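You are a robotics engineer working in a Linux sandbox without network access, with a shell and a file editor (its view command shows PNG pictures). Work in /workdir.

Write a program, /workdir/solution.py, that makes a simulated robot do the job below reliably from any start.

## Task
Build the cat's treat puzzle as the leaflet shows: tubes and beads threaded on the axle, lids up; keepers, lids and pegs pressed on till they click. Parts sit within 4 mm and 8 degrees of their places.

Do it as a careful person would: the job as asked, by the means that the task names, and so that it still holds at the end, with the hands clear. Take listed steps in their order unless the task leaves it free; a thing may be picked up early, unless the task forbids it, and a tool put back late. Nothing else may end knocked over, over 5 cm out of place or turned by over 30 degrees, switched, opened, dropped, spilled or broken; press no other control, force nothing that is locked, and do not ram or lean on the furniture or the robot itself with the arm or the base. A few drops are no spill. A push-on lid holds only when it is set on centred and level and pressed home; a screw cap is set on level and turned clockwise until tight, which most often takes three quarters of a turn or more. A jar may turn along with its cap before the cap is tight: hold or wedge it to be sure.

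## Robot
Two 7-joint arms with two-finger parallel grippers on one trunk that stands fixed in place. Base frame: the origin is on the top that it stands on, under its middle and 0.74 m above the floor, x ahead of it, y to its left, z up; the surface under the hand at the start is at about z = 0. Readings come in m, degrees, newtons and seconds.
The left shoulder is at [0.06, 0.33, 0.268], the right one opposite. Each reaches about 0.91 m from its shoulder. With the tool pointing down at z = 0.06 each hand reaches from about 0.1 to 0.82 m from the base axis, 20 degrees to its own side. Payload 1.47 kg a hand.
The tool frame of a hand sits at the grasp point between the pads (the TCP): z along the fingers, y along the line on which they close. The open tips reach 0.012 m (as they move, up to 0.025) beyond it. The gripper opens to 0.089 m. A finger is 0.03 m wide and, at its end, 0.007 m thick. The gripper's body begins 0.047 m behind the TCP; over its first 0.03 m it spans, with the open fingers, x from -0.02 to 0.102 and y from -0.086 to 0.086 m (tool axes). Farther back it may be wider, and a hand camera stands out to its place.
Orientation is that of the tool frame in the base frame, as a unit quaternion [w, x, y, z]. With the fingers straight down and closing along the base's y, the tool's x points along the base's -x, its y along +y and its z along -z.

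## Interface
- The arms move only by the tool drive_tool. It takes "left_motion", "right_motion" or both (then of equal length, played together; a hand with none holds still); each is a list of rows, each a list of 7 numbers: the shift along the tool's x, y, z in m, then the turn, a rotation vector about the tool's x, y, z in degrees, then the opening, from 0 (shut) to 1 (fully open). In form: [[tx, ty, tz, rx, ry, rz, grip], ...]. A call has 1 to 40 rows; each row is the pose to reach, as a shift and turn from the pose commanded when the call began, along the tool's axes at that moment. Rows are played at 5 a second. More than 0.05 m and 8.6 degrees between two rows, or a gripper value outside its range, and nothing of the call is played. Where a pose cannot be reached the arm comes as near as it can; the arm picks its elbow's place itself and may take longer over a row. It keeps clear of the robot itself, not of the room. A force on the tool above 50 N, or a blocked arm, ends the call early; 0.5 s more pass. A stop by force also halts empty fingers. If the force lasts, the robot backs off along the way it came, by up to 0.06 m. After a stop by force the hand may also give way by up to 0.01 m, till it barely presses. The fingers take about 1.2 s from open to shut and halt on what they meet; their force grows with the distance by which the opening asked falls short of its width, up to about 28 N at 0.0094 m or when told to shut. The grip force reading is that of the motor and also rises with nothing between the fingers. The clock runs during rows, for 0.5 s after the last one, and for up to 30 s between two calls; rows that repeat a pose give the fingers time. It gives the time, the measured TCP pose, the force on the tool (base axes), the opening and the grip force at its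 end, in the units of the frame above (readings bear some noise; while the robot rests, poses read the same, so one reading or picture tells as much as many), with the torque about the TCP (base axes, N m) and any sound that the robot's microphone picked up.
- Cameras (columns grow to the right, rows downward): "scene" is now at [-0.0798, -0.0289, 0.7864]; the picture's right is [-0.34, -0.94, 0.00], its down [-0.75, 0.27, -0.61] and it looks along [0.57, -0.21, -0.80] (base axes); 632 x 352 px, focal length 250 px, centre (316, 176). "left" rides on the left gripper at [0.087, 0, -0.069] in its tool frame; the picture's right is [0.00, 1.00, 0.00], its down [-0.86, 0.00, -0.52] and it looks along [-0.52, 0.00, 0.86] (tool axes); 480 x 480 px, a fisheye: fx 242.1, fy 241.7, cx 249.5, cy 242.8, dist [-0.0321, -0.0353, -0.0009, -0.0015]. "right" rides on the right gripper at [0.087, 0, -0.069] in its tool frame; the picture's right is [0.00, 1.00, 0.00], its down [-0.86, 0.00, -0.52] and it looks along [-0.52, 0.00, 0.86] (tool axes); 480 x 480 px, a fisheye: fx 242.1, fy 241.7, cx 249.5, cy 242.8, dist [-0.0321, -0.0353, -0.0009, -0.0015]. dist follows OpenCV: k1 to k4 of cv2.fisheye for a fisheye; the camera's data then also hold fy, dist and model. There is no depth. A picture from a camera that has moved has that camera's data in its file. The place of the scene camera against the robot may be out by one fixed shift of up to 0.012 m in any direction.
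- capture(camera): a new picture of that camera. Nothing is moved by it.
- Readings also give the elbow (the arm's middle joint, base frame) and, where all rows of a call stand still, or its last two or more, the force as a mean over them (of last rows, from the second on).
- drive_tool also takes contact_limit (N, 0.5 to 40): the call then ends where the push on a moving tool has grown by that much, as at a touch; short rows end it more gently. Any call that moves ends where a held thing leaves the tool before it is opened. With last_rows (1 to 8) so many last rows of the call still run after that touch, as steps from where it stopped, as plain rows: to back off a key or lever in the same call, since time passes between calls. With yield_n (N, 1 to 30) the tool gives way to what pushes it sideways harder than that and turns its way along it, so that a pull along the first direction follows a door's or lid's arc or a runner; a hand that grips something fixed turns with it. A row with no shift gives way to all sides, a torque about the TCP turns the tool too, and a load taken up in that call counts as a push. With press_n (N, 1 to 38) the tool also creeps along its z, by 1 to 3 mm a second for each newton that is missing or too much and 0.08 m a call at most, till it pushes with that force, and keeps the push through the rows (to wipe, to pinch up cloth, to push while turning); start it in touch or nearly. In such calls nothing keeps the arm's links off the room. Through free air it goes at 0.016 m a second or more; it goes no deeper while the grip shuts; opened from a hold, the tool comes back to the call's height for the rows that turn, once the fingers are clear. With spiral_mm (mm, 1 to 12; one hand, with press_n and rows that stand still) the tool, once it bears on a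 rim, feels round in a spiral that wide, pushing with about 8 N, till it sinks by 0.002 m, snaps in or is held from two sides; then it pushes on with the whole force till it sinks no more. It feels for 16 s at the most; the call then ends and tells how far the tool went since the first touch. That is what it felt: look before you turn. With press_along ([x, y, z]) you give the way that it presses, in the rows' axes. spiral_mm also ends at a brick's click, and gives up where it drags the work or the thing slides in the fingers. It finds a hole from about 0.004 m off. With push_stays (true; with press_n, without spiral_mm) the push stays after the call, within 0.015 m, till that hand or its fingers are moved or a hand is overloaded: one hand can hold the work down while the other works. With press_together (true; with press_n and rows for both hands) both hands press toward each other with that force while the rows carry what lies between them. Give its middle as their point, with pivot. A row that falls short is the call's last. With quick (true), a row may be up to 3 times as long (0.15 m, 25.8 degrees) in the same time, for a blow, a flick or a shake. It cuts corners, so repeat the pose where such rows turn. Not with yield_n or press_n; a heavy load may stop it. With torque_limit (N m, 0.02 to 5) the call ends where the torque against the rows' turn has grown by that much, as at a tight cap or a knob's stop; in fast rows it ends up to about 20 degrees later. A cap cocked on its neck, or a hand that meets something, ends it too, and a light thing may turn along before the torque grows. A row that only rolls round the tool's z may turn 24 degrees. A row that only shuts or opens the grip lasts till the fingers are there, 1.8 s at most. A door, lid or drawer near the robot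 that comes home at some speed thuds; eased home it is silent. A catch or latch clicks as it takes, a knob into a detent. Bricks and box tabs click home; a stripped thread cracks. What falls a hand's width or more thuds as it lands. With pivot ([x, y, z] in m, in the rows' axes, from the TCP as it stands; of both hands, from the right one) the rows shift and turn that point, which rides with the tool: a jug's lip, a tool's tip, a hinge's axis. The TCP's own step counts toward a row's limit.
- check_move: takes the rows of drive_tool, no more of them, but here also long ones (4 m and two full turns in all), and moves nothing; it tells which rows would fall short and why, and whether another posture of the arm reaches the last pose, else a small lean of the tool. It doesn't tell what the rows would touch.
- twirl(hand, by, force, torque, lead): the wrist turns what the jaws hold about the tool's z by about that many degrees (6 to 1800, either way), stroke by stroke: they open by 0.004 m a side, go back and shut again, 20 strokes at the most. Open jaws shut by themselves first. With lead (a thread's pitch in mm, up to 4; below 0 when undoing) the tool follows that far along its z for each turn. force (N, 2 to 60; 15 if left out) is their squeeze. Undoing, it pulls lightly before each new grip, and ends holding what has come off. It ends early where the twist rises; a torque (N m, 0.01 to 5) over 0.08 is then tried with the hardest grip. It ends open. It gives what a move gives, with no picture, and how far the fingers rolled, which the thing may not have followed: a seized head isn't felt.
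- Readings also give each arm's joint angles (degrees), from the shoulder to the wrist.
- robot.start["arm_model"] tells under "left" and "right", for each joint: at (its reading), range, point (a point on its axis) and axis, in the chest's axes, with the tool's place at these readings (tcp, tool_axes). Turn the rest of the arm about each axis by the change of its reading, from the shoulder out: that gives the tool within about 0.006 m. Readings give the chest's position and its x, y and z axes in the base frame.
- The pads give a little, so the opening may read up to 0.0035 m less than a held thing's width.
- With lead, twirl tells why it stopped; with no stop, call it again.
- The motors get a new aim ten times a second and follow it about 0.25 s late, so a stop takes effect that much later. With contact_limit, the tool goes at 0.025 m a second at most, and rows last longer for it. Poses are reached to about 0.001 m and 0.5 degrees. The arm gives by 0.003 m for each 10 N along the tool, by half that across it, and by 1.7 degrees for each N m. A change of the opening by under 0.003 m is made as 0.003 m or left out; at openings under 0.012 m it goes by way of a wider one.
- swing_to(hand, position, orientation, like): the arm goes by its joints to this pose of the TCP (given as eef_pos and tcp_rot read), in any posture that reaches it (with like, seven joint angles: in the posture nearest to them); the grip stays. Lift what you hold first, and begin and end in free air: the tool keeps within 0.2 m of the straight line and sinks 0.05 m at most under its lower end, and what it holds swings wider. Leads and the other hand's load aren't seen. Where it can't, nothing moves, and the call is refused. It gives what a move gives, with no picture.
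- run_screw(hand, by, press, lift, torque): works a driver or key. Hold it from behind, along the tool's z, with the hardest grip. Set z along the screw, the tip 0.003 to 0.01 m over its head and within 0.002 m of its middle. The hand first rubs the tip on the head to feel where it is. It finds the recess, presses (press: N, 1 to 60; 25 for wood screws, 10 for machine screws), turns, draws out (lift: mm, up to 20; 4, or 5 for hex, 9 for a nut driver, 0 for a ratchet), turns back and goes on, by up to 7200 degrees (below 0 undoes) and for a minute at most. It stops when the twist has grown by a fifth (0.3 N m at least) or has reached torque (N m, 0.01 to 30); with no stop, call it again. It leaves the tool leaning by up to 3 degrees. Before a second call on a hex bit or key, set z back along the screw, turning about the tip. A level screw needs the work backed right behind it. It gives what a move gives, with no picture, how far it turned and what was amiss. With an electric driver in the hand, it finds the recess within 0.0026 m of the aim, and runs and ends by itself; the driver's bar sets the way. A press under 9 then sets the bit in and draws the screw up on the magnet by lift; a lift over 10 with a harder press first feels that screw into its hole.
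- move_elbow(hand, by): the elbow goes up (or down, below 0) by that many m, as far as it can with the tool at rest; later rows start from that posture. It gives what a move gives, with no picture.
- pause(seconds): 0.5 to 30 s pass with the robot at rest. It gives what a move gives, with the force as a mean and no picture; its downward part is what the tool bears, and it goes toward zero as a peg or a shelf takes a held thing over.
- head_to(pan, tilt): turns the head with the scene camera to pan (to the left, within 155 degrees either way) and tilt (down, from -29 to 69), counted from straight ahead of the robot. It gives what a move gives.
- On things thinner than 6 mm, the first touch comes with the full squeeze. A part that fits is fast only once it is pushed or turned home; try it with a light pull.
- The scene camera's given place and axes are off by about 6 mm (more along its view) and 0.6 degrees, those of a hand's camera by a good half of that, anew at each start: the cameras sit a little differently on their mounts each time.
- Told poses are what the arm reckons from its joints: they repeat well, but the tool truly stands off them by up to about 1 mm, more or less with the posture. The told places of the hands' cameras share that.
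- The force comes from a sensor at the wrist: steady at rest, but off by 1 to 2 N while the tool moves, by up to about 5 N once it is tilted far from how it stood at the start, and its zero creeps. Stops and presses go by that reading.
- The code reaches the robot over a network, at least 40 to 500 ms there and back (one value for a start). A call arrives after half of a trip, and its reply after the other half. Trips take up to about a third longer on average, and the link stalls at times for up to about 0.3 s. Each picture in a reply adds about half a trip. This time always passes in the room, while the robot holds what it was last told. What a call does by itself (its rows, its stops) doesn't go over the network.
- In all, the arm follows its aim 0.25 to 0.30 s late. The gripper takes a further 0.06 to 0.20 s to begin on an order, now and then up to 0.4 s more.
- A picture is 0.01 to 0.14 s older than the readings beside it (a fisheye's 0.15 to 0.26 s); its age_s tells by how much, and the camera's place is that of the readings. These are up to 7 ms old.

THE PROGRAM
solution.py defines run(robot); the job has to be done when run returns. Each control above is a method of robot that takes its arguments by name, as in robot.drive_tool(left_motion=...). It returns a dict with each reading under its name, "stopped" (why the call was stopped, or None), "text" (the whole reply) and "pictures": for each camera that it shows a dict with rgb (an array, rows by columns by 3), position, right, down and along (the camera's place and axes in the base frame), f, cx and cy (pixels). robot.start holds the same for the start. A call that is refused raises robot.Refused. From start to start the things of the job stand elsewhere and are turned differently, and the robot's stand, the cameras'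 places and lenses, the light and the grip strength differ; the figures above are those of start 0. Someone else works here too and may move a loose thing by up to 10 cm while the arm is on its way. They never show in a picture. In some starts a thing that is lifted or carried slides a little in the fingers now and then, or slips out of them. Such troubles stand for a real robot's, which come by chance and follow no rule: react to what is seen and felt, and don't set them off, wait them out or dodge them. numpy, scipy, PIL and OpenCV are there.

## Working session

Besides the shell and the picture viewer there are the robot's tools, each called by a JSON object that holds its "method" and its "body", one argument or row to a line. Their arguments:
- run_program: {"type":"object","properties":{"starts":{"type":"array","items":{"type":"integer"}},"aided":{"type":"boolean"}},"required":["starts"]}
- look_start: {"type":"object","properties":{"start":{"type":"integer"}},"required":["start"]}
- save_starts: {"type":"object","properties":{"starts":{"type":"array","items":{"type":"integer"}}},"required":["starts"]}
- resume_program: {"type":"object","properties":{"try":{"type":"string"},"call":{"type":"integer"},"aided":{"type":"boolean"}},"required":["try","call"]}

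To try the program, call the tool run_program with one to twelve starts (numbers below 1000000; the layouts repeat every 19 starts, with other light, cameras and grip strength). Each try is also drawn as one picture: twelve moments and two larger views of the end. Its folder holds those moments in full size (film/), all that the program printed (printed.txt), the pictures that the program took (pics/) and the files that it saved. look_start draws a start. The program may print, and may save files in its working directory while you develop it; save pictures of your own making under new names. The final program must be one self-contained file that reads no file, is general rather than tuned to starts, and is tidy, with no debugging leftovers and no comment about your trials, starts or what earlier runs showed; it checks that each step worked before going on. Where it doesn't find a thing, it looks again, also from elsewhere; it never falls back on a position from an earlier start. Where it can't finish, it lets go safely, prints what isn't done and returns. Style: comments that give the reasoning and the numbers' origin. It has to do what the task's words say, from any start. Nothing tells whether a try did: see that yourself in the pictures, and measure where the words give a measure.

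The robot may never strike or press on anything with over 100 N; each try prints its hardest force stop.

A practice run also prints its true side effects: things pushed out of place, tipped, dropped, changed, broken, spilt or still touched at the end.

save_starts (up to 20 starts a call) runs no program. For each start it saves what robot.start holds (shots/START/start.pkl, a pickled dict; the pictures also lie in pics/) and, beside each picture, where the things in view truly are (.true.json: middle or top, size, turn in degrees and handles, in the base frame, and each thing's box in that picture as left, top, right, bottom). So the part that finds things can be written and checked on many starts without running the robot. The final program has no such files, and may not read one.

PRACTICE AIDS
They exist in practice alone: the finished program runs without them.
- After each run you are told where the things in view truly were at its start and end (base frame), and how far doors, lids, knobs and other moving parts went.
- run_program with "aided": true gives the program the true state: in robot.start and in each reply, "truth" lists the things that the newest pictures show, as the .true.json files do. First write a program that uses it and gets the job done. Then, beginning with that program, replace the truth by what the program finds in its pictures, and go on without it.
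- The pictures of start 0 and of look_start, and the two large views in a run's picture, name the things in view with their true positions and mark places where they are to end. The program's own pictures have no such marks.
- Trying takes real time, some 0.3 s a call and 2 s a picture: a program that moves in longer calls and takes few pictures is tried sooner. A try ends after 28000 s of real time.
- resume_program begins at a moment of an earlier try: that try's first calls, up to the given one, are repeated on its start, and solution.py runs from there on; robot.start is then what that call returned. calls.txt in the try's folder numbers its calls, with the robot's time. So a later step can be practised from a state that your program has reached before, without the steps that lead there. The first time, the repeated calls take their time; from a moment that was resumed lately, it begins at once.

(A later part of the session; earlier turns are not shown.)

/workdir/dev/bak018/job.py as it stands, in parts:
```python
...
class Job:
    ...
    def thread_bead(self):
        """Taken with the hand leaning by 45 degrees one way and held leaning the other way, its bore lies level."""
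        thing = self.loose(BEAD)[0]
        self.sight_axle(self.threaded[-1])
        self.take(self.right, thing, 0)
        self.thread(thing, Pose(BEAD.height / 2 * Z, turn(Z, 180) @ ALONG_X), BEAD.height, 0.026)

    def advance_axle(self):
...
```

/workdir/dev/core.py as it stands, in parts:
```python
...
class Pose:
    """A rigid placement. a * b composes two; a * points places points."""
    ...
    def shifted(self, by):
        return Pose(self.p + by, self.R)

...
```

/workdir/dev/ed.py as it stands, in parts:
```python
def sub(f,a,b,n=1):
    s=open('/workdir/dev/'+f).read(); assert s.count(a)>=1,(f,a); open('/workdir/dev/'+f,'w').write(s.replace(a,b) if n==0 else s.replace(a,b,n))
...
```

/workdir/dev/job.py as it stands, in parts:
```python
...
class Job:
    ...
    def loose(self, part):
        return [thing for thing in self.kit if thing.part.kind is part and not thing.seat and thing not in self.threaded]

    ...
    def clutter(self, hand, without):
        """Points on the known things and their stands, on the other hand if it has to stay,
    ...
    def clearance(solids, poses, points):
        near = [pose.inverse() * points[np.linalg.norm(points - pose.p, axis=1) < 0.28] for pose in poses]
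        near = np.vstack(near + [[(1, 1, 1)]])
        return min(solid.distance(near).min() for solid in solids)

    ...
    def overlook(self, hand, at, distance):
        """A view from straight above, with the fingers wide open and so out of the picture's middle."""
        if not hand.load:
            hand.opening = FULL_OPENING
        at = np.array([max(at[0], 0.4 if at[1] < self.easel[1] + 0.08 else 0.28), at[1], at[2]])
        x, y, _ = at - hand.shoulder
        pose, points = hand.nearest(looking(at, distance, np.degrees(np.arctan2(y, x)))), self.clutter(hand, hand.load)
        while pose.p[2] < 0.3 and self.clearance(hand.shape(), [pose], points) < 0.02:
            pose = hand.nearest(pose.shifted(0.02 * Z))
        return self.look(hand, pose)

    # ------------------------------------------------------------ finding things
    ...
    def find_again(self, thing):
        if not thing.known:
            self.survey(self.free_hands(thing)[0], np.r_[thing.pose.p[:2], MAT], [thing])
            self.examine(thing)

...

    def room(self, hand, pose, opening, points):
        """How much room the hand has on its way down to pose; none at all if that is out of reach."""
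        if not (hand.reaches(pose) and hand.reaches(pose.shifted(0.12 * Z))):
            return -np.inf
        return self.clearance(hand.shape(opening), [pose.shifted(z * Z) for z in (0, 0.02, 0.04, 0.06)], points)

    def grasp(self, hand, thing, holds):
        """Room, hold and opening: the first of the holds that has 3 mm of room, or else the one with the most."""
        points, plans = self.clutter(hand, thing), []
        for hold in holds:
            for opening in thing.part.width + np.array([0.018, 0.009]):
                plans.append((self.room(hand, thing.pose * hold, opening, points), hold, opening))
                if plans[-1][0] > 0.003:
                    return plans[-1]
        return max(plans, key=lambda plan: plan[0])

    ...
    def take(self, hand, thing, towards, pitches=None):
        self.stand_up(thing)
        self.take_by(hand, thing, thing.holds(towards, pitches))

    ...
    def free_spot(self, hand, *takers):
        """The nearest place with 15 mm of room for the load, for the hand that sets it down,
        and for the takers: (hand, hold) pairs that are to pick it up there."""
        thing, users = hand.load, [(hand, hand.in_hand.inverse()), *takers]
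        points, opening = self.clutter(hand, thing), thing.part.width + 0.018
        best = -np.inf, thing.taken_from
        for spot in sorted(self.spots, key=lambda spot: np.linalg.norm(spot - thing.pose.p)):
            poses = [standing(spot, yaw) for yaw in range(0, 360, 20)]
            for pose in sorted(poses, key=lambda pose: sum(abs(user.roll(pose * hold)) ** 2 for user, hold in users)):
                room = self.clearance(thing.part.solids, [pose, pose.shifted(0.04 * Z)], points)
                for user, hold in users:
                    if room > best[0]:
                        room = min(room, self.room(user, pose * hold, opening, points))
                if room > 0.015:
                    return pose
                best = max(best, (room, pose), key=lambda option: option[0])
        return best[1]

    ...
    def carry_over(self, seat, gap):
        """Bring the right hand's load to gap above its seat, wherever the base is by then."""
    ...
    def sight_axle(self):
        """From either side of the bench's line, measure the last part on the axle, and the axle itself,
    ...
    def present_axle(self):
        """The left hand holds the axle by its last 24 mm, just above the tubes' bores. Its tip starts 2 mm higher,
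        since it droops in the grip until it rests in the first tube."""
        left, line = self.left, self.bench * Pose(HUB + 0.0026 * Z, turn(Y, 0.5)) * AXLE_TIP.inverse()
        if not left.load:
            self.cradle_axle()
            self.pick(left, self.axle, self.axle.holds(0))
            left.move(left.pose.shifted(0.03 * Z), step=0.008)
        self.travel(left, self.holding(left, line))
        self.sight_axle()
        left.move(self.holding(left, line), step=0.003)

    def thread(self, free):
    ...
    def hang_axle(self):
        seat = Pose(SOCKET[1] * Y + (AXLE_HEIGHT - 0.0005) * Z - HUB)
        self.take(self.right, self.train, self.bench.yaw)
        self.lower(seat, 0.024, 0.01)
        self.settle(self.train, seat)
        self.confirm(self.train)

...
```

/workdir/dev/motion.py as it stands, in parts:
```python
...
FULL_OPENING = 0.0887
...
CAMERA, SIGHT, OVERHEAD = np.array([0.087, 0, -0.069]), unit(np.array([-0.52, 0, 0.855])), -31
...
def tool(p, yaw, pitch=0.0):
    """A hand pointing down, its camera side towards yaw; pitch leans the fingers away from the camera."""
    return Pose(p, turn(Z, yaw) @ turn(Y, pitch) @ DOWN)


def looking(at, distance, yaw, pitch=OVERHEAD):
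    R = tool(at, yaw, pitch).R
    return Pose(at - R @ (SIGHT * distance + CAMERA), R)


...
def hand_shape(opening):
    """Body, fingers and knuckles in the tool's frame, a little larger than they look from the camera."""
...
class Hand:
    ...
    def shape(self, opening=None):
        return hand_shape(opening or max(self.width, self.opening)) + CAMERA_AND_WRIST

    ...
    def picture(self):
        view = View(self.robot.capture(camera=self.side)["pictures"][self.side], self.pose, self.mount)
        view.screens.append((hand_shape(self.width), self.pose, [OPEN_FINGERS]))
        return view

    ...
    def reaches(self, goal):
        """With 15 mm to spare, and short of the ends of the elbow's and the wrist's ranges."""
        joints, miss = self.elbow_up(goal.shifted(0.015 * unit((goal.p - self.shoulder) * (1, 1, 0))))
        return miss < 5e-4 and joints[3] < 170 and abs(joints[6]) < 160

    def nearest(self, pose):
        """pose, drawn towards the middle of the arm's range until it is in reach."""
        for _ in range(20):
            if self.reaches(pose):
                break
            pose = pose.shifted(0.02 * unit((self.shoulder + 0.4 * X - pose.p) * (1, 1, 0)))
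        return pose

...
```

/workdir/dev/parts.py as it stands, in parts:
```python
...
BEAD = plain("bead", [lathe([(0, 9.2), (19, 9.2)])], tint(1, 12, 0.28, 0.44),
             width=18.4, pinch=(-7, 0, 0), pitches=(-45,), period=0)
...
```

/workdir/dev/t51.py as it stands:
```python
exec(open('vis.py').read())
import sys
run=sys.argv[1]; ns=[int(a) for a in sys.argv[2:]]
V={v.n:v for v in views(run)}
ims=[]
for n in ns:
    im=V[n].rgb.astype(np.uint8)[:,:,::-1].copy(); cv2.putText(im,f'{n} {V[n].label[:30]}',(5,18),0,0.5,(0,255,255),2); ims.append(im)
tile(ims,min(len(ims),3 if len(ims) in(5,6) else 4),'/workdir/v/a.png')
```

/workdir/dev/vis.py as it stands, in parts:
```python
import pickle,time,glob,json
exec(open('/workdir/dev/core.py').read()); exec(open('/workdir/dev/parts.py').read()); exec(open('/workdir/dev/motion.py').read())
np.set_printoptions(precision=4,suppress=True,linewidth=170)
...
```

View /workdir/v/a.png

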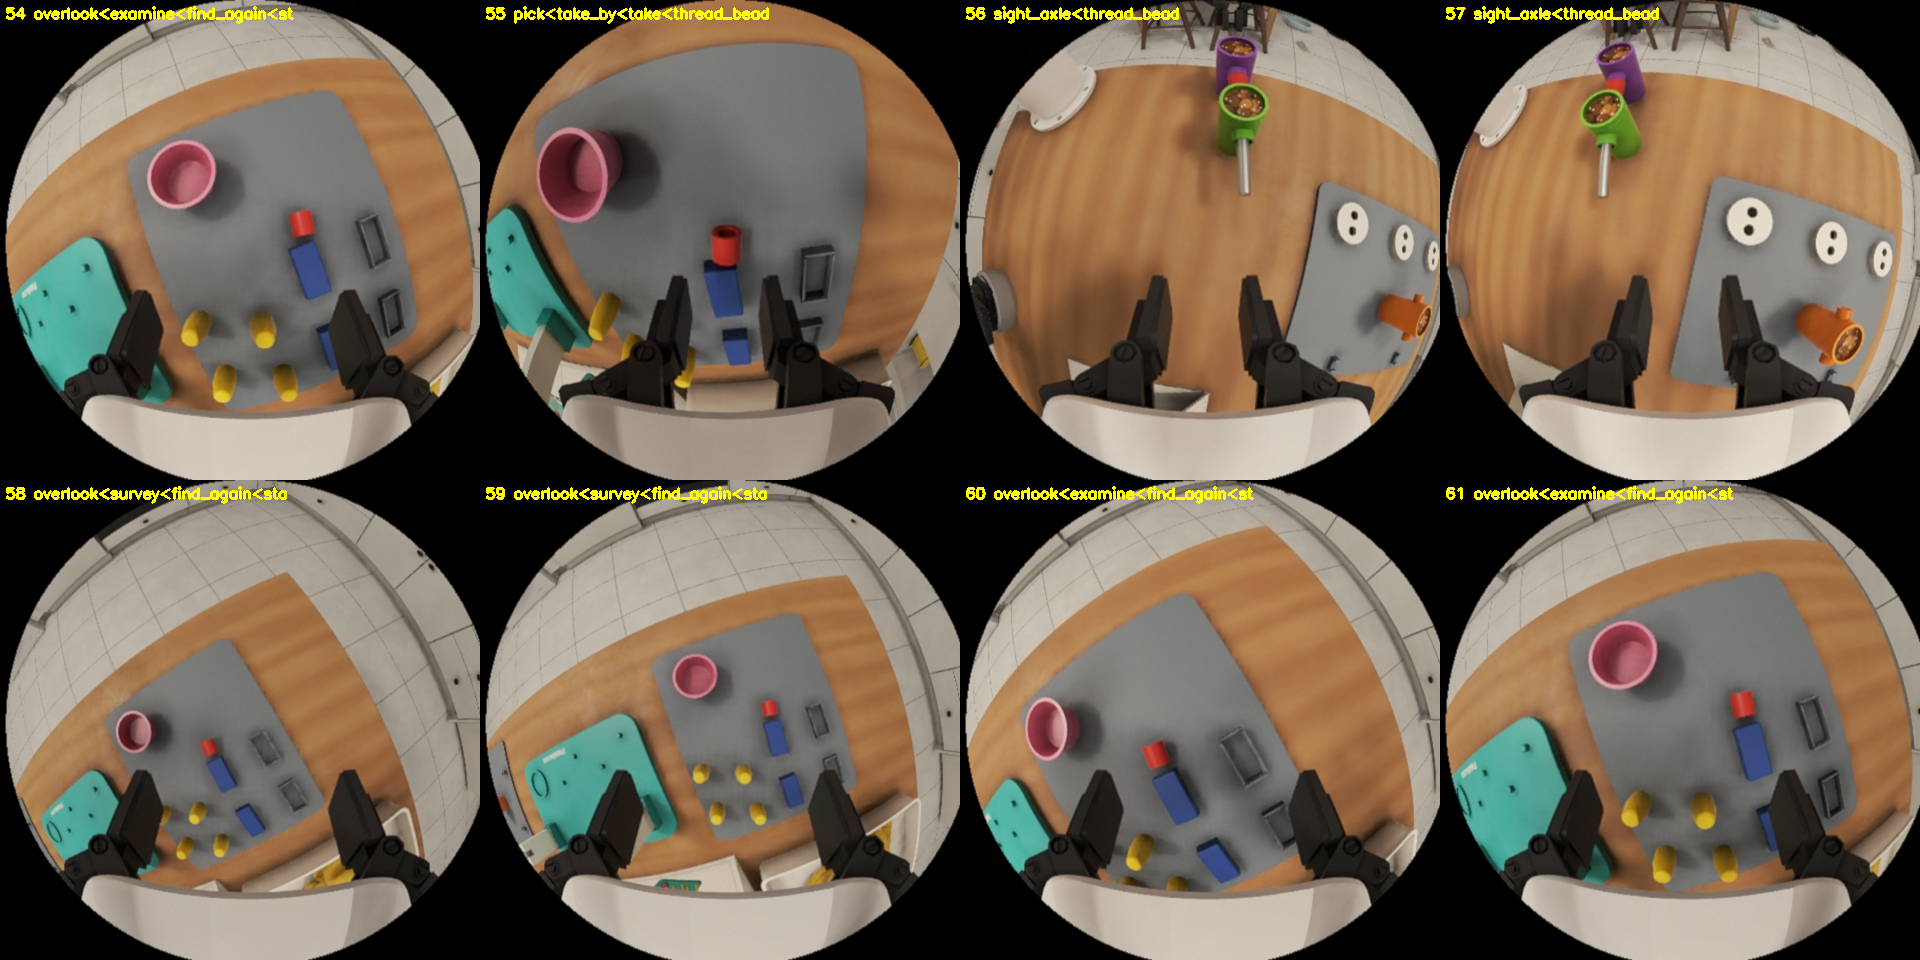

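```bash
cd /workdir/dev; grep -n "STEP 16" ../runs/023_start19/log.txt; awk '/STEP 16/,/STEP 17/' ../runs/023_start19/log.txt | grep -v "truth [a-z]" | cut -c1-170; grep -h "load threaded" ../runs/02*/log.txt | cut -c1-150; echo; grep -h "slipped" ../runs/0*/log.txt | sed 's/.*!! //' | sort | uniq -c; grep -h "slid \[" ../runs/0[12]*/log.txt | grep -v "slid \[0. 0. 0.\]" | cut -c1-130 | tail -20
```

```text
271:   661 c376 STEP 16 hang_axle
   661 c376 STEP 16 hang_axle
   665 c378    move_elbow left 0.03617736276295791 [   3.   20.  -43.   85. -166.  -80.  140.]
   670 c382   pic 55 r pick<take_by<take<hang_axle
   670 c382     fit check threaded axle d [-0.1  0.   0. ] [0.  0.  0.4] m 0.88 vs truth [-0.8  0.3  0.   0.7]
   676 c384     touch close_on<pick<take_by< short -0.0 [293.2 257.1  56. ] F [ 0.5  0.  -0.2]
   678 c385     grip 0.000 w 0.0401 F [ 0.4 -0.1  0. ] J [ 68  42   1  85  -1  53 -32]
   687 c389   pic 56 r carry_over<lower<hang_axle
   687 c389     load threaded axle slid [0. 0. 0.] refit [ 0.3 -2.2 -1.4] m 0.13 tilt 16 vs truth [ 0.7 -0.7  0.4  0.6]
   687 c389     fit check_base base d [ 6.4 -0.7 -0. ] [0.  0.  0.3] m 0.55 vs truth [  8.3 -25.2  -0.5  -0.2]
   695 c393   pic 57 r overlook<seek_base<check_base<carry_over<lower<hang_axle
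   695 c393     fit seek_base base d [ 0.6 -1.  -0.5] [0.  0.  0.8] m 0.90 vs truth [-0.5  1.5 -1.  -0.2]
   703 c397   pic 58 r carry_over<lower<hang_axle
   703 c397     load threaded axle slid [0. 0. 0.] refit [ 0.9 -1.2 -0.9] m 0.17 tilt 16 vs truth [ 0.8 -1.   0.2  1. ]
   703 c397     fit check_base base d [-0.2 -0.2  0. ] [0.  0.  0.1] m 0.99 vs truth [-0.6  1.3 -0.5 -0.2]
   708 c399    STOP stopped in row 10 (right hand): the force on the tool changed by as mu None drive<touch<lower<hang_axle
   708 c399     touch lower<hang_axle short 31.9 [ 492.1 -213.   142.2] F [ 0.6 -0.1 -1. ]
   709 c401   pic 59 r lower<hang_axle
   709 c401     load threaded axle slid [0. 0. 0.] refit [ 1.4 -3.2 -0.4] m 0.19 tilt 14 vs truth [ 0.3 -0.8  0.1  0.8]
   715 c404    STOP stopped in row 11 (right hand): the force on the tool changed by as mu None drive<touch<lower<hang_axle
   715 c404     touch lower<hang_axle short 29.9 [ 493.3 -213.7  140.2] F [ 0.4  0.  -1.5]
   716 c406   pic 60 r lower<hang_axle
   716 c406     load threaded axle slid [0. 0. 0.] refit [ 1.5 -3.7 -0.1] m 0.22 tilt 13 vs truth [ 0.6 -0.5  0.2  1. ]
   723 c409    STOP stopped in row 12 (right hand): the force on the tool changed by as mu None drive<touch<lower<hang_axle
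   723 c409     touch lower<hang_axle short 27.9 [ 492.8 -212.6  138.2] F [ 0.5  0.  -1.6]
   724 c411   pic 61 r lower<hang_axle
   724 c411     load threaded axle slid [0. 0. 0.] refit [-0.4  3.7  0.5] m 0.16 tilt 12 vs truth [ 0.8 -0.5  0.7  0.6]
   731 c414    STOP stopped in row 14 (right hand): the force on the tool changed by as mu None drive<touch<lower<hang_axle
   731 c414     touch lower<hang_axle short 23.7 [ 491.5 -212.5  134. ] F [ 0.5 -0.1 -1.2]
   732 c416   pic 62 r lower<hang_axle
   732 c416     load threaded axle slid [0. 0. 0.] refit [ 0.9 -1.5  0.1] m 0.22 tilt 10 vs truth [ 0.2 -0.1  0.9  1. ]
   734 c417      steer [ 491.2 -212.4  133.3] lag [ 0.3 -0.1 -1.5] F [ 0.8 -0.3  1. ] M [ 3.3  2.1 -0.4]
   735 c418      steer [ 490.4 -212.4  130.9] lag [ 0.4 -0.2 -1.3] F [ 1.  -0.2  1.3] M [ 3.5  2.  -0.7]
   737 c419      steer [ 489.8 -212.9  128.7] lag [ 0.8  0.1 -1.3] F [0.7 0.  0.3] M [ 2.4  1.3 -0.6]
   738 c420      steer [ 491.  -212.4  126.8] lag [ 0.4  0.  -1.6] F [0.8 0.1 0.3] M [ 2.   1.8 -0.6]
   739 c421      steer [ 491.3 -211.9  124. ] lag [ 0.3 -0.4 -1. ] F [ 0.4 -0.1  0.4] M [ 2.4  1.3 -0.3]
   741 c422      steer [ 490.8 -212.8  121.8] lag [-0.1  0.1 -1. ] F [1.1 0.2 0.1] M [ 2.1  1.7 -0.4]
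   742 c423      steer [ 490.6 -212.4  119.7] lag [ 0.4  0.1 -1.1] F [ 0.8 -0.1 -0.1] M [ 2.2  1.8 -0.2]
   743 c424      steer [ 490.5 -212.   117.8] lag [ 0.9 -0.2 -1.4] F [ 0.5 -0.4  0.2] M [ 2.4  1.3 -0.1]
   745 c425      steer [ 491.6 -212.6  117.2] lag [ 0.2  0.2 -3. ] F [-0.6 -0.4  3.4] M [1.8 1.  0.1]
   746 c426      steer [ 491.8 -212.5  117. ] lag [-1.1  0.  -5. ] F [-0.4 -0.3  6.6] M [2.2 1.  0. ]
   747 c427      steer [ 491.7 -211.7  116.6] lag [-2.2 -0.9 -6.8] F [ 0.1 -0.1  8.5] M [ 2.6  1.6 -0.2]
   749 c428      steer [ 490.9 -212.   117.2] lag [ 0.8  0.3 -0.6] F [ 0.6 -0.2 -0.7] M [ 0.4  1.  -0.2]
   750 c429     grip 0.054 w 0.0547 F [ 0.7  0.  -0.2] J [ 28   5 -12 131   1  45 -95]
   753 c432   pic 63 r confirm<hang_axle
   753 c432     fit check_base base d [0. 0. 0.] [ 0.  0. -0.] m 1.00 vs truth [-0.6  1.3 -0.5 -0.2]
   753 c432     fit check threaded axle d [-0.8  1.7  0. ] [0.  0.  0.3] m 0.61 vs truth [-0.8  0.8  0.1  0.1]
   753 c432 STEP 17 space_tubes
   645 c400     load threaded axle slid [0. 0. 0.] refit [-0.8  1.7 -3.1] m 0.55 vs truth [-0.6 -1.1  0.6 -1. ]
   748 c393     load threaded axle slid [0. 0. 0.] refit [-0.6  1.5 -1.7] m 0.78 vs truth [-0.1 -0.3  0.  -0.2]
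   685 c385     load threaded axle slid [0. 0. 0.] refit [-0.3  1.8 -0.8] m 0.91 vs truth [-0.6 -0.  -0.8 -0.5]
   684 c403     load threaded axle slid [0. 0. 0.] refit [-0.1  0.8 -2.3] m 0.81 vs truth [-0.9  0.6 -0.5  0. ]
   687 c389     load threaded axle slid [0. 0. 0.] refit [ 0.3 -2.2 -1.4] m 0.13 tilt 16 vs truth [ 0.7 -0.7  0.4  0.6]
   703 c397     load threaded axle slid [0. 0. 0.] refit [ 0.9 -1.2 -0.9] m 0.17 tilt 16 vs truth [ 0.8 -1.   0.2  1. ]
   709 c401     load threaded axle slid [0. 0. 0.] refit [ 1.4 -3.2 -0.4] m 0.19 tilt 14 vs truth [ 0.3 -0.8  0.1  0.8]
   716 c406     load threaded axle slid [0. 0. 0.] refit [ 1.5 -3.7 -0.1] m 0.22 tilt 13 vs truth [ 0.6 -0.5  0.2  1. ]
   724 c411     load threaded axle slid [0. 0. 0.] refit [-0.4  3.7  0.5] m 0.16 tilt 12 vs truth [ 0.8 -0.5  0.7  0.6]
   732 c416     load threaded axle slid [0. 0. 0.] refit [ 0.9 -1.5  0.1] m 0.22 tilt 10 vs truth [ 0.2 -0.1  0.9  1. ]
   777 c459     load threaded axle slid [0. 0. 0.] refit [ 0.4  1.1 -1.4] m 0.89 vs truth [-0.5  0.3  0.2  0.5]

      2 fit_lid: the lid slipped out of the fingers
      1 fit_upright: the upright slipped out of the fingers
      1 present_axle: the axle slipped out of the fingers
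      6 thread_bead: the bead slipped out of the fingers
   124 c62     load upright slid [-1.8 -1.3 -2.8] refit [-1.  -0.   3.8] m 0.28 vs truth [-1.7 -0.9 -2.7  0.4]
   114 c56     load upright slid [-0.8  1.9  0.4] refit [-0.1 -0.   0. ] m 0.95 vs truth [-1.5  0.7 -0.   0. ]
   144 c72     load upright slid [-0.1  2.5 -4.7] refit [ 0.6  0.2 -1.6] m 0.85 vs truth [-1.   1.1 -5.   0. ]
   117 c53     load upright slid [ 0.3  1.2 -0.4] refit [0.1 0.  3.7] m 0.82 vs truth [ 1.5  1.4 -0.2  0.2]
   146 c68     load upright slid [ 1.9  1.8 -2.6] refit [ 0.5  0.  -0.2] m 0.81 vs truth [ 1.7  1.5 -2.9  0.2]
   142 c70     load upright slid [ 0.7 -0.5  5. ] refit [0.1 0.  0.7] m 0.89 vs truth [ 0.4 -0.6  4.7 -0.1]
   211 c105     load upright slid [ 2.2 -0.5  6.1] refit [0.5 0.2 0.4] m 0.85 vs truth [ 0.9 -0.8  6.1  0. ]
   275 c140     load upright slid [ 1.8 -0.2 -0.9] refit [0.8 0.2 0.7] m 0.82 vs truth [ 1.5 -1.3 -1.1  0.3]
  1161 c654     load lid slid [-0.2  0.1 -9.8] refit [0.  0.  0.3] m 0.54 vs truth [-0.1  1.4 -9.4  0.3]
```

```bash
cd /workdir/dev; awk '/STEP 14/,/STEP 17/' ../runs/023_start19/log.txt | grep -E "truth [a-z]|pic|STEP|grip|HEARD" | grep -v "vs truth" | cut -c1-140 | head -48; python t51.py 023_start19 54 55 56 57 58 59 62 63
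```

```text
   628 c355 STEP 14 centre_axle
   630 c357   pic 52 r pick<centre_axle
   630 c357       truth orange treat tube [0.307, 0.183, 0.044] yaw 100.0 tilt 0
   630 c357       truth spacer bead [0.3, 0.22, 0.063] yaw 10.0 tilt 90
   635 c359     touch close_on<pick<centre_a short -0.1 [306.9 183.8  55.9] F [ 0.3 -0.3 -0.5]
   637 c360     grip 0.000 w 0.0401 F [ 0.3 -0.4 -0.2] J [ 54  26   9 119  23  22 -61]
   638 c361     grip 0.020 w 0.0196 F [-0.2  0.5 -0.4] J [  -7   17  -46  146 -137  -54   11]
   642 c363     grip 0.000 w 0.0101 F [-0.1  0.5 -0.1] J [  -9   19  -46  144 -138  -56    9]
   645 c365     grip 0.052 w 0.0517 F [ 0.2 -0.4 -0.5] J [ 54  26   9 119  23  22 -61]
   652 c370   pic 53 r sight_axle<centre_axle
   652 c370       truth axle [0.294, 0.256, 0.063] yaw -80.0 tilt 3
   656 c374   pic 54 r sight_axle<centre_axle
   656 c374 STEP 15 free_axle
   658 c375     grip 0.030 w 0.03 F [-0.1  0.7  0.1] J [  -7   17  -45  146 -137  -54   11]
   661 c376 STEP 16 hang_axle
   670 c382   pic 55 r pick<take_by<take<hang_axle
   670 c382       truth axle [0.294, 0.256, 0.063] yaw -80.0 tilt 6
   676 c384     touch close_on<pick<take_by< short -0.0 [293.2 257.1  56. ] F [ 0.5  0.  -0.2]
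   678 c385     grip 0.000 w 0.0401 F [ 0.4 -0.1  0. ] J [ 68  42   1  85  -1  53 -32]
   687 c389   pic 56 r carry_over<lower<hang_axle
   687 c389       truth upright [0.529, -0.326, 0.079] yaw 109.0 tilt 3
   687 c389       truth upright [0.455, -0.104, 0.079] yaw -71.0 tilt 2
   687 c389       truth axle [0.492, -0.233, 0.178] yaw -72.0 tilt 19
   687 c389       truth orange treat tube [0.515, -0.306, 0.184] yaw 108.0 tilt 18
   687 c389       truth green treat tube [0.494, -0.238, 0.159] yaw 108.0 tilt 16
   687 c389       truth purple treat tube [0.464, -0.144, 0.126] yaw 108.0 tilt 18
   687 c389       truth spacer bead [0.473, -0.172, 0.156] yaw 16.0 tilt 72
   687 c389       truth spacer bead [0.503, -0.267, 0.189] yaw 16.0 tilt 72
   695 c393   pic 57 r overlook<seek_base<check_base<carry_over<lower<hang_axle
   695 c393       truth axle [0.507, -0.231, 0.245] yaw -168.0 tilt 18
   695 c393       truth orange treat tube [0.442, -0.245, 0.203] yaw 12.0 tilt 17
   695 c393       truth green treat tube [0.513, -0.23, 0.226] yaw 11.0 tilt 15
   695 c393       truth purple treat tube [0.479, -0.226, 0.035] yaw -155.0 tilt 90
   695 c393       truth spacer bead [0.544, -0.224, 0.256] yaw -77.0 tilt 107
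   695 c393       truth spacer bead [0.472, -0.239, 0.233] yaw -76.0 tilt 107
   703 c397   pic 58 r carry_over<lower<hang_axle
   703 c397       truth axle [0.491, -0.209, 0.177] yaw -71.0 tilt 14
   703 c397       truth orange treat tube [0.516, -0.283, 0.175] yaw 109.0 tilt 14
   703 c397       truth green treat tube [0.492, -0.213, 0.158] yaw 108.0 tilt 16
   703 c397       truth spacer bead [0.479, -0.173, 0.167] yaw 18.0 tilt 76
   703 c397       truth spacer bead [0.502, -0.244, 0.185] yaw 18.0 tilt 76
   709 c401   pic 59 r lower<hang_axle
   709 c401       truth axle [0.49, -0.208, 0.149] yaw -72.0 tilt 13
   709 c401       truth orange treat tube [0.515, -0.282, 0.145] yaw 108.0 tilt 12
   709 c401       truth green treat tube [0.492, -0.212, 0.13] yaw 108.0 tilt 14
   709 c401       truth spacer bead [0.478, -0.172, 0.14] yaw 18.0 tilt 78
   709 c401       truth spacer bead [0.502, -0.243, 0.157] yaw 18.0 tilt 78
   716 c406   pic 60 r lower<hang_axle
```

View /workdir/v/a.png

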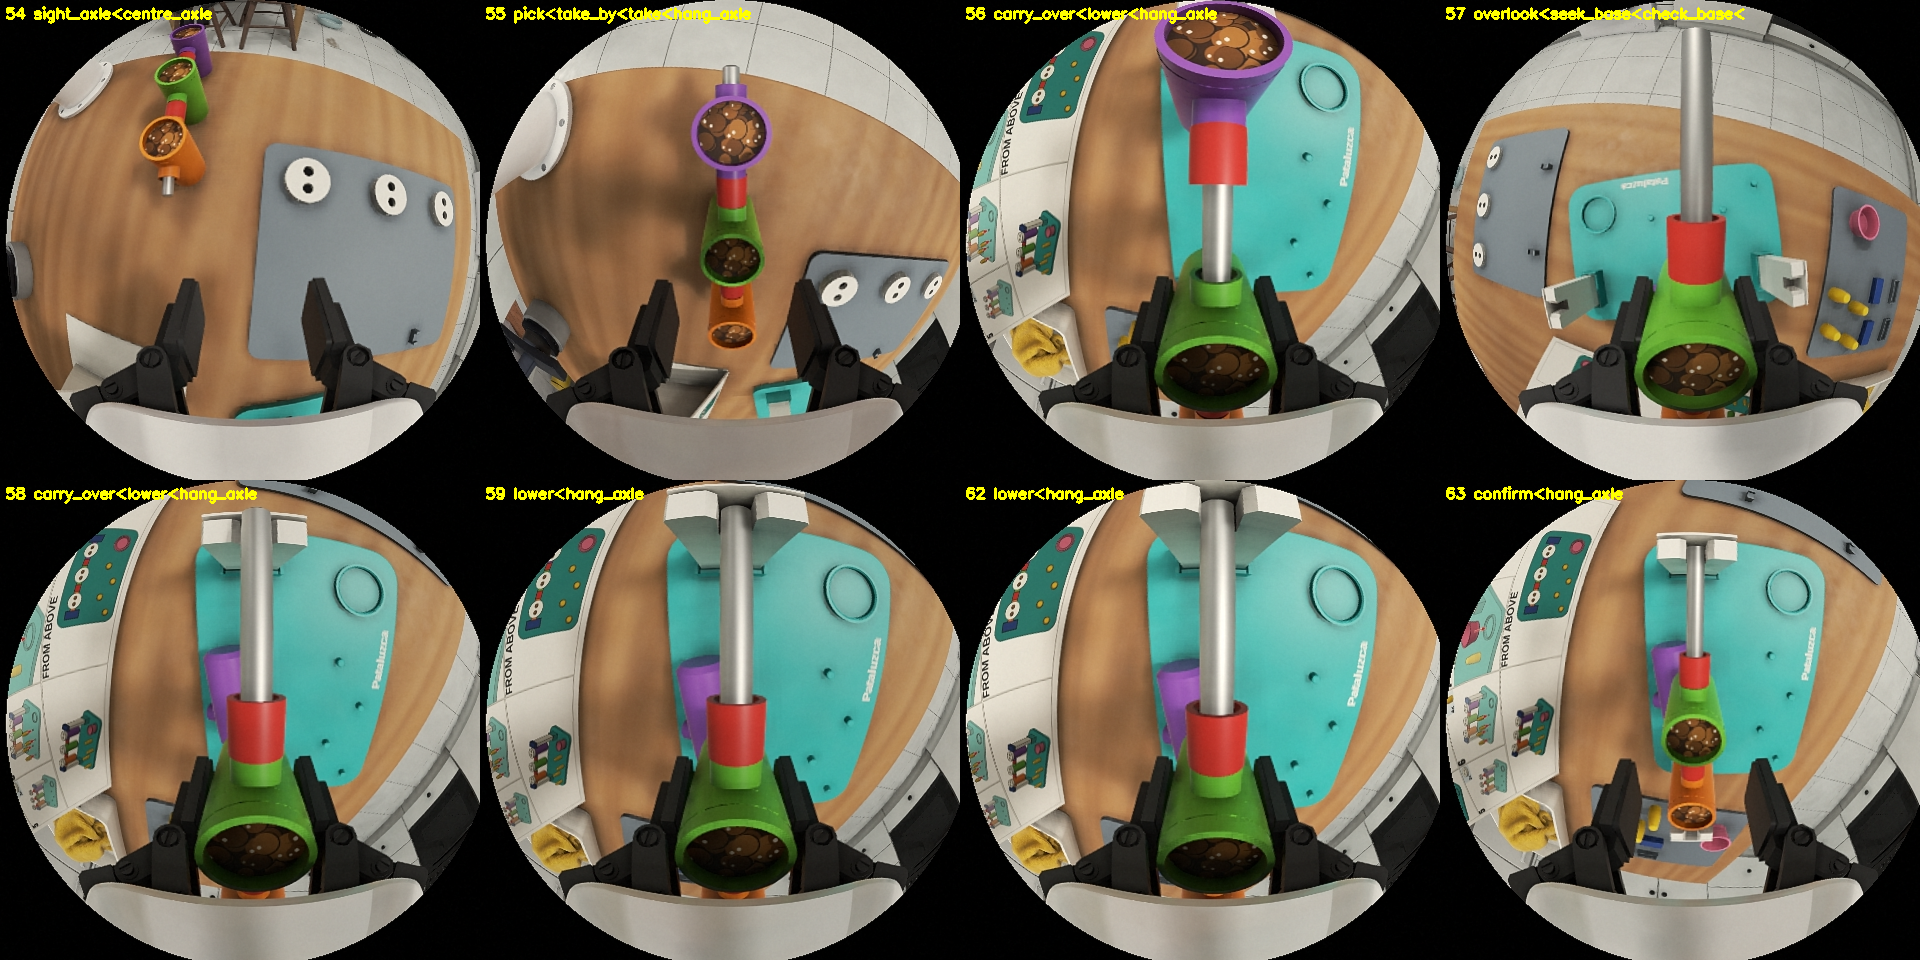

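```bash
cd /workdir/runs; ls -d 0*_start* | wc -l; for d in 0*_start*; do [ -f $d/log.txt ] || continue; n=$(grep -c "STEP" $d/log.txt); awk -v d=$d '/STEP/{st=$4" "$5} /fit check(_base)? /{ match($0,/d \[[^\]]*\]/); s=substr($0,RSTART+3,RLENGTH-4); split(s,a," "); match($0,/ m [0-9.]+/); m=substr($0,RSTART+3,RLENGTH-3)+0; if ((a[1]^2+a[2]^2>36 || m<0.55)) print d, st, substr($0,14,130)}' $d/log.txt; done | grep -E "^0(1[4-9]|2)" | cut -c1-175 | head -60
```

```text
59
018_start12 13 thread_bead    fit check bead d [0. 0. 0.] [0. 0. 0.] m 0.00 
018_start16 10 thread_tube    fit check purple tube d [ 0.   0.2 -0. ] [ 0.   0.  -0.8] m 0.53 vs truth [-0.4 -0.3  0.  -0.6]
018_start17 25 fit_peg    fit check_base base d [ 5.8 -2.6  0. ] [0.  0.  1.8] m 0.78 vs truth [-0.8  0.2 -0.5 -0.2]
018_start17 25 fit_peg    fit check_base base d [ 7.1 -4.2  0. ] [0.  0.  1.7] m 0.79 vs truth [-0.7  0.1 -0.5 -0.6]
018_start20 11 thread_bead    fit check bead d [-0.9 -0.2  0. ] [0. 0. 0.] m 0.45 vs truth [-0.3 -0.4  0.5  0. ]
018_start20 11 thread_bead    fit check bead d [-1.5  0.1  0. ] [0. 0. 0.] m 0.48 vs truth [-0.3 -0.4  0.5  0. ]
018_start20 11 thread_bead    fit check bead d [-1.5  0.   0. ] [0. 0. 0.] m 0.48 vs truth [-0.4 -0.3  0.5  0. ]
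018_start20 11 thread_bead    fit check bead d [-1.1 -0.   0. ] [0. 0. 0.] m 0.45 vs truth [-0.1 -0.3  0.5  0. ]
018_start20 11 thread_bead    fit check bead d [-1.2 -0.2  0. ] [0. 0. 0.] m 0.52 vs truth [-0.2 -0.2  0.5  0. ]
018_start20 11 thread_bead    fit check bead d [-1.6  0.1  0. ] [0. 0. 0.] m 0.52 vs truth [-0.5 -0.4  0.5  0. ]
018_start20 11 thread_bead    fit check bead d [-1.5 -0.2  0. ] [0. 0. 0.] m 0.48 vs truth [-0.4 -0.6  0.5  0. ]
018_start20 11 thread_bead    fit check bead d [-1.2 -0.   0. ] [0. 0. 0.] m 0.45 vs truth [-0.1 -0.5  0.5  0. ]
018_start20 11 thread_bead    fit check bead d [-1.5  0.1  0. ] [0. 0. 0.] m 0.52 vs truth [-0.4 -0.5  0.5  0. ]
018_start20 11 thread_bead    fit check bead d [-1.3 -0.1  0. ] [0. 0. 0.] m 0.52 vs truth [-0.2 -0.5  0.5  0. ]
018_start20 11 thread_bead    fit check bead d [-1.4 -0.1  0. ] [0. 0. 0.] m 0.45 vs truth [-0.3 -0.5  0.5  0. ]
018_start20 11 thread_bead    fit check bead d [-1.6  0.   0. ] [0. 0. 0.] m 0.45 vs truth [-0.2 -0.3  0.5  0. ]
018_start20 11 thread_bead    fit check bead d [-1.5  0.2  0. ] [0. 0. 0.] m 0.48 vs truth [-0.3 -0.5  0.5  0. ]
018_start20 11 thread_bead    fit check bead d [-1.5  0.1  0. ] [0. 0. 0.] m 0.52 vs truth [-0.3 -0.6  0.5  0. ]
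018_start20 11 thread_bead    fit check bead d [-0.8  0.   0. ] [0. 0. 0.] m 0.45 vs truth [-0.  -0.4  0.5  0. ]
018_start20 11 thread_bead    fit check bead d [-1.2 -0.2  0. ] [0. 0. 0.] m 0.48 vs truth [-0.3 -0.5  0.5  0. ]
018_start23 22 fit_lid    fit check lid d [-2.3  1.8  0. ] [0.  0.  0.9] m 0.08 vs truth [-26.3  49.1  -0.5   3.9]
023_start16 8 thread_tube    fit check purple tube d [-11.8  -1.1   0. ] [0.  0.  5.7] m 1.00 vs truth [0.3 0.4 0.  0.7]
023_start19 16 hang_axle    fit check_base base d [ 6.4 -0.7 -0. ] [0.  0.  0.3] m 0.55 vs truth [  8.3 -25.2  -0.5  -0.2]
023_start22 10 thread_tube    fit check green tube d [ 2.3 -8.9  0. ] [0. 0. 4.] m 0.99 vs truth [ 0.6  0.   0.  -6. ]
```

```bash
cd /workdir/dev; mkdir -p bak023; cp core.py parts.py motion.py job.py dbg.py bak023/; python - <<'E'
from ed import *
sub('motion.py','''def looking(at, distance, yaw, pitch=OVERHEAD):
    R = tool(at, yaw, pitch).R
    return Pose(at - R @ (SIGHT * distance + CAMERA), R)
''','''def sighting(at, distance, R):
    """The hand, turned by R, with at in the middle of its camera's picture."""
    return Pose(at - R @ (SIGHT * distance + CAMERA), R)


def looking(at, distance, yaw, pitch=OVERHEAD):
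    return sighting(at, distance, tool(at, yaw, pitch).R)
''',1)
sub('motion.py','''        """With 15 mm to spare, and short of the ends of the elbow's and the wrist's ranges."""''',
'''        """With 15 mm to spare, short of the ends of the elbow's and the wrist's ranges, and with the wrist bent:
        to get past a straight wrist the arm swings its elbow down."""''',1)
sub('motion.py','''joints[3] < 170 and abs(joints[6]) < 160''','''joints[3] < 170 and joints[5] > 10 and abs(joints[6]) < 160''',1)
sub('job.py','''        """A view from straight above, with the fingers wide open and so out of the picture's middle."""
        if not hand.load:
            hand.opening = FULL_OPENING
        at = np.array([max(at[0], 0.4 if at[1] < self.easel[1] + 0.08 else 0.28), at[1], at[2]])
        x, y, _ = at - hand.shoulder
        pose, points = hand.nearest(looking(at, distance, np.degrees(np.arctan2(y, x)))), self.clutter(hand, hand.load)
''','''        """A view from straight above, with the fingers wide open and so out of the picture's middle.
        A hand with a load stays turned as it is, or the tubes could slide off the axle."""
        at = np.array([max(at[0], 0.4 if at[1] < self.easel[1] + 0.08 else 0.28), at[1], at[2]])
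        x, y, _ = at - hand.shoulder
        if hand.load:
            pose = sighting(at, distance, hand.pose.R)
        else:
            pose, hand.opening = looking(at, distance, np.degrees(np.arctan2(y, x))), FULL_OPENING
        pose, points = hand.nearest(pose), self.clutter(hand, hand.load)
''',1)
sub('job.py','''        """How much room the hand has on its way down to pose; none at all if that is out of reach."""''',
'''        """How much room the hand has on its way down to pose, and as it closes; none at all if that is out of reach."""''',1)
sub('job.py','''    def room(self, hand, pose, opening, points):''','''    def room(self, hand, pose, opening, width, points):''',1)
sub('job.py','''        return self.clearance(hand.shape(opening), [pose.shifted(z * Z) for z in (0, 0.02, 0.04, 0.06)], points)
''','''        return min(self.clearance(hand.shape(opening), [pose.shifted(z * Z) for z in (0, 0.02, 0.04, 0.06)], points),
                   self.clearance(hand_shape(width), [pose], points) + 0.002)
''',1)
sub('job.py','self.room(hand, thing.pose * hold, opening, points)','self.room(hand, thing.pose * hold, opening, thing.part.width, points)',1)
sub('job.py','self.room(user, pose * hold, opening, points)','self.room(user, pose * hold, width + 0.018, width, points)',1)
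sub('job.py','''        points, opening = self.clutter(hand, thing), thing.part.width + 0.018
''','''        points, width = self.clutter(hand, thing), thing.part.width
''',1)
sub('job.py','''        self.sight_axle()
        self.take(self.right, self.loose(BEAD)[0], 0)
''','''        thing = self.loose(BEAD)[0]
        self.sight_axle()
        self.find_again(thing)
        self.take(self.right, thing, self.bench.yaw - (180 if thing.part is BEAD else 0))
''',1)
sub('job.py','''        self.take(self.right, self.train, self.bench.yaw)
''','''        self.take(self.right, self.train, self.bench.yaw)
        # The tubes hang 64 mm below the axle, so the base is first checked while they are still above the uprights.
        self.carry_over(seat, 0.07)
''',1)
E
grep -n "def survey" -A34 job.py; cat t53.py
```

```text
235:    def survey(self, hand, around, things):
236-        """Find the things in pairs of views from above; as long as one is missing, from other sides and then all
237-        over the top. One that was found before has since been moved or dropped, and may have fallen over."""
238-        tour = sorted(TOUR, key=lambda middle: np.linalg.norm(middle - around))
239-        pairs = [(around, Y), (around, X), *((middle, X + Y) for middle in tour), (around, X - Y)]
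240-        for middle, way in pairs:
241-            missing = [thing for thing in things if not thing.known]
242-            if missing:
243-                views = [self.overlook(hand, middle + side * 0.06 * unit(way), 0.33) for side in (-1, 1)]
244-            for thing in missing:
245-                self.identify(thing, views, middle, 0.24, thing.part.kind.attitudes if thing.home else [thing.part])
246-        missing = [thing.part.name for thing in things if not thing.known]
247-        if missing:
248-            raise Mishap("not found: " + ", ".join(missing))
249-
250-    def examine(self, thing):
251-        """Which way up it rests shows only from close by."""
252-        at, thing.known = np.r_[thing.pose.p[:2], MAT], True
253-        views = [self.overlook(self.free_hands(thing)[0], at + side * 0.05 * Y, 0.21) for side in (-1, 1)]
254-        for view in views:
255-            view.screens = [screen for screen in view.screens if screen[1] is not thing.pose]
256-        self.identify(thing, views, at, 0.03, thing.part.kind.attitudes)
257-        if not thing.known:
258-            raise Mishap(f"the {thing.part.name} is not where it seemed to be")
259-
260-    def find_again(self, thing):
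261-        if not thing.known:
262-            self.survey(self.free_hands(thing)[0], np.r_[thing.pose.p[:2], MAT], [thing])
263-            self.examine(thing)
264-
265-    def lay_out_bench(self):
266-        """The line on which the axle is threaded: its tip at the bench's origin, the rest along x. It runs aslant,
267-        so that the right wrist stays in front of the easel, and leaves room for the last tube at the top's left edge."""
268-        view = self.overlook(self.left, BARE, 0.36)
269-        steps, lanes = np.arange(0, 0.3, 0.002), np.arange(-0.04, 0.041, 0.01)
import os,sys,glob,pickle,time
os.makedirs('/tmp/fk',exist_ok=True); os.chdir('/tmp/fk')
exec(open('/workdir/solution.py').read())
run_=sys.argv[1]; n=int(run_.split('start')[1])
class R: start=pickle.load(open(f'/workdir/shots/{n%19}/start.pkl','rb'))
ims=[]
def case(step,side,pick,goalf):
    d=pickle.load(open(glob.glob(f'/workdir/runs/{run_}/ck{step:02d}_*')[0],'rb')); R.start.update(d['start'])
    j=Job(R); _restore(j,d); h=getattr(j,side); o=j.other(h)
    o.pose=o.load.pose*o.in_hand.inverse() if o.load else o.rest
    t,holds=pick(j); _,hold,h.opening=j.grasp(h,t,holds); h.opening=0; h.width=t.part.width
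    h.pose=t.pose*hold; h.load=t; h.in_hand=hold.inverse()
    goal=j.holding(h,goalf(j,t)); t0=time.time(); S=j.route(h,goal); dt=time.time()-t0
    foot=[(s*h.in_hand*t.part.skin)[:,2].min() for s in S]
    rows=sum(len(h.path(a,b,0.03)) for a,b in zip([h.pose]+S,S)); J=np.array([h.elbow_up(s)[0] for s in S])
    _bi.print(t.part.name,f'{dt:.2f}s rows {rows} minJ6 {abs(J[:,5]).min():.0f} dJ {abs(np.diff(J,axis=0)).max():.0f}',' '.join(f'{f*100:.0f}' for f in foot))
    rel=Relief(j.clutter(h,t),PLATE_TOP).heights[280+10:280+170,280-150:280+90]
    im=cv2.resize(cv2.applyColorMap((rel*1200).clip(0,255).astype(np.uint8),cv2.COLORMAP_BONE),None,fx=2,fy=2,interpolation=0)
    for s,f in zip(S,foot):
        p=(s*h.in_hand).p; c=(int((p[1]/0.005+150)*2),int((p[0]/0.005-10)*2)); cv2.circle(im,c,3,(0,int(max(0,255-f*1600)),255),-1)
        w=s*np.array([0,0,-0.1]); cv2.line(im,c,(int((w[1]/0.005+150)*2),int((w[0]/0.005-10)*2)),(0,200,0),1)
    im=im[::-1,::-1].copy(); cv2.putText(im,t.part.name,(5,18),0,0.5,(0,255,255),1); ims.append(im)
def H(part,tow,p=None,i=0): return lambda j:(j.loose(part)[i],j.loose(part)[i].holds(tow,p))
def bead(j,t):
    tip=j.axle_tip(); b,l=BORES[t.part]; return standing(tip*(-0.028,0,0),tip.yaw)*b.inverse()
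case(6,'right',lambda j:(j.kit[0],[UPRIGHT.hold(0,0)]),lambda j,t:(j.base.pose*standing(SOCKET,-90)).shifted(0.056*Z))
case(8,'left',H(PURPLE,100),lambda j,t:(j.bench*Pose((-0.05,0,0.04))))
case(9,'right',H(BEAD,0),bead); case(11,'right',H(BEAD,0),bead)
case(16,'right',lambda j:(j.train,j.train.holds(100)),lambda j,t:j.base.pose*Pose(SOCKET[1]*Y+(AXLE_HEIGHT+0.054)*Z-HUB))
case(19,'right',H(KEEPER,90),lambda j,t:j.base.pose*standing(SOCKET*(1,1,0)+0.173*Z))
case(20,'right',H(LID,90,(0,)),lambda j,t:j.base.pose*j.train.seat.shifted((-0.076,0,0.118)))
case(26,'right',H(PEG,0),lambda j,t:j.base.pose*standing(STUDS[3]+0.04*Z,-90))
case(27,'right',H(CUP,0),lambda j,t:j.base.pose*standing(RING+0.037*Z,-90))
cv2.imwrite('/workdir/v/a.png',np.vstack([np.hstack(ims[i:i+3]) for i in (0,3,6)]))
```

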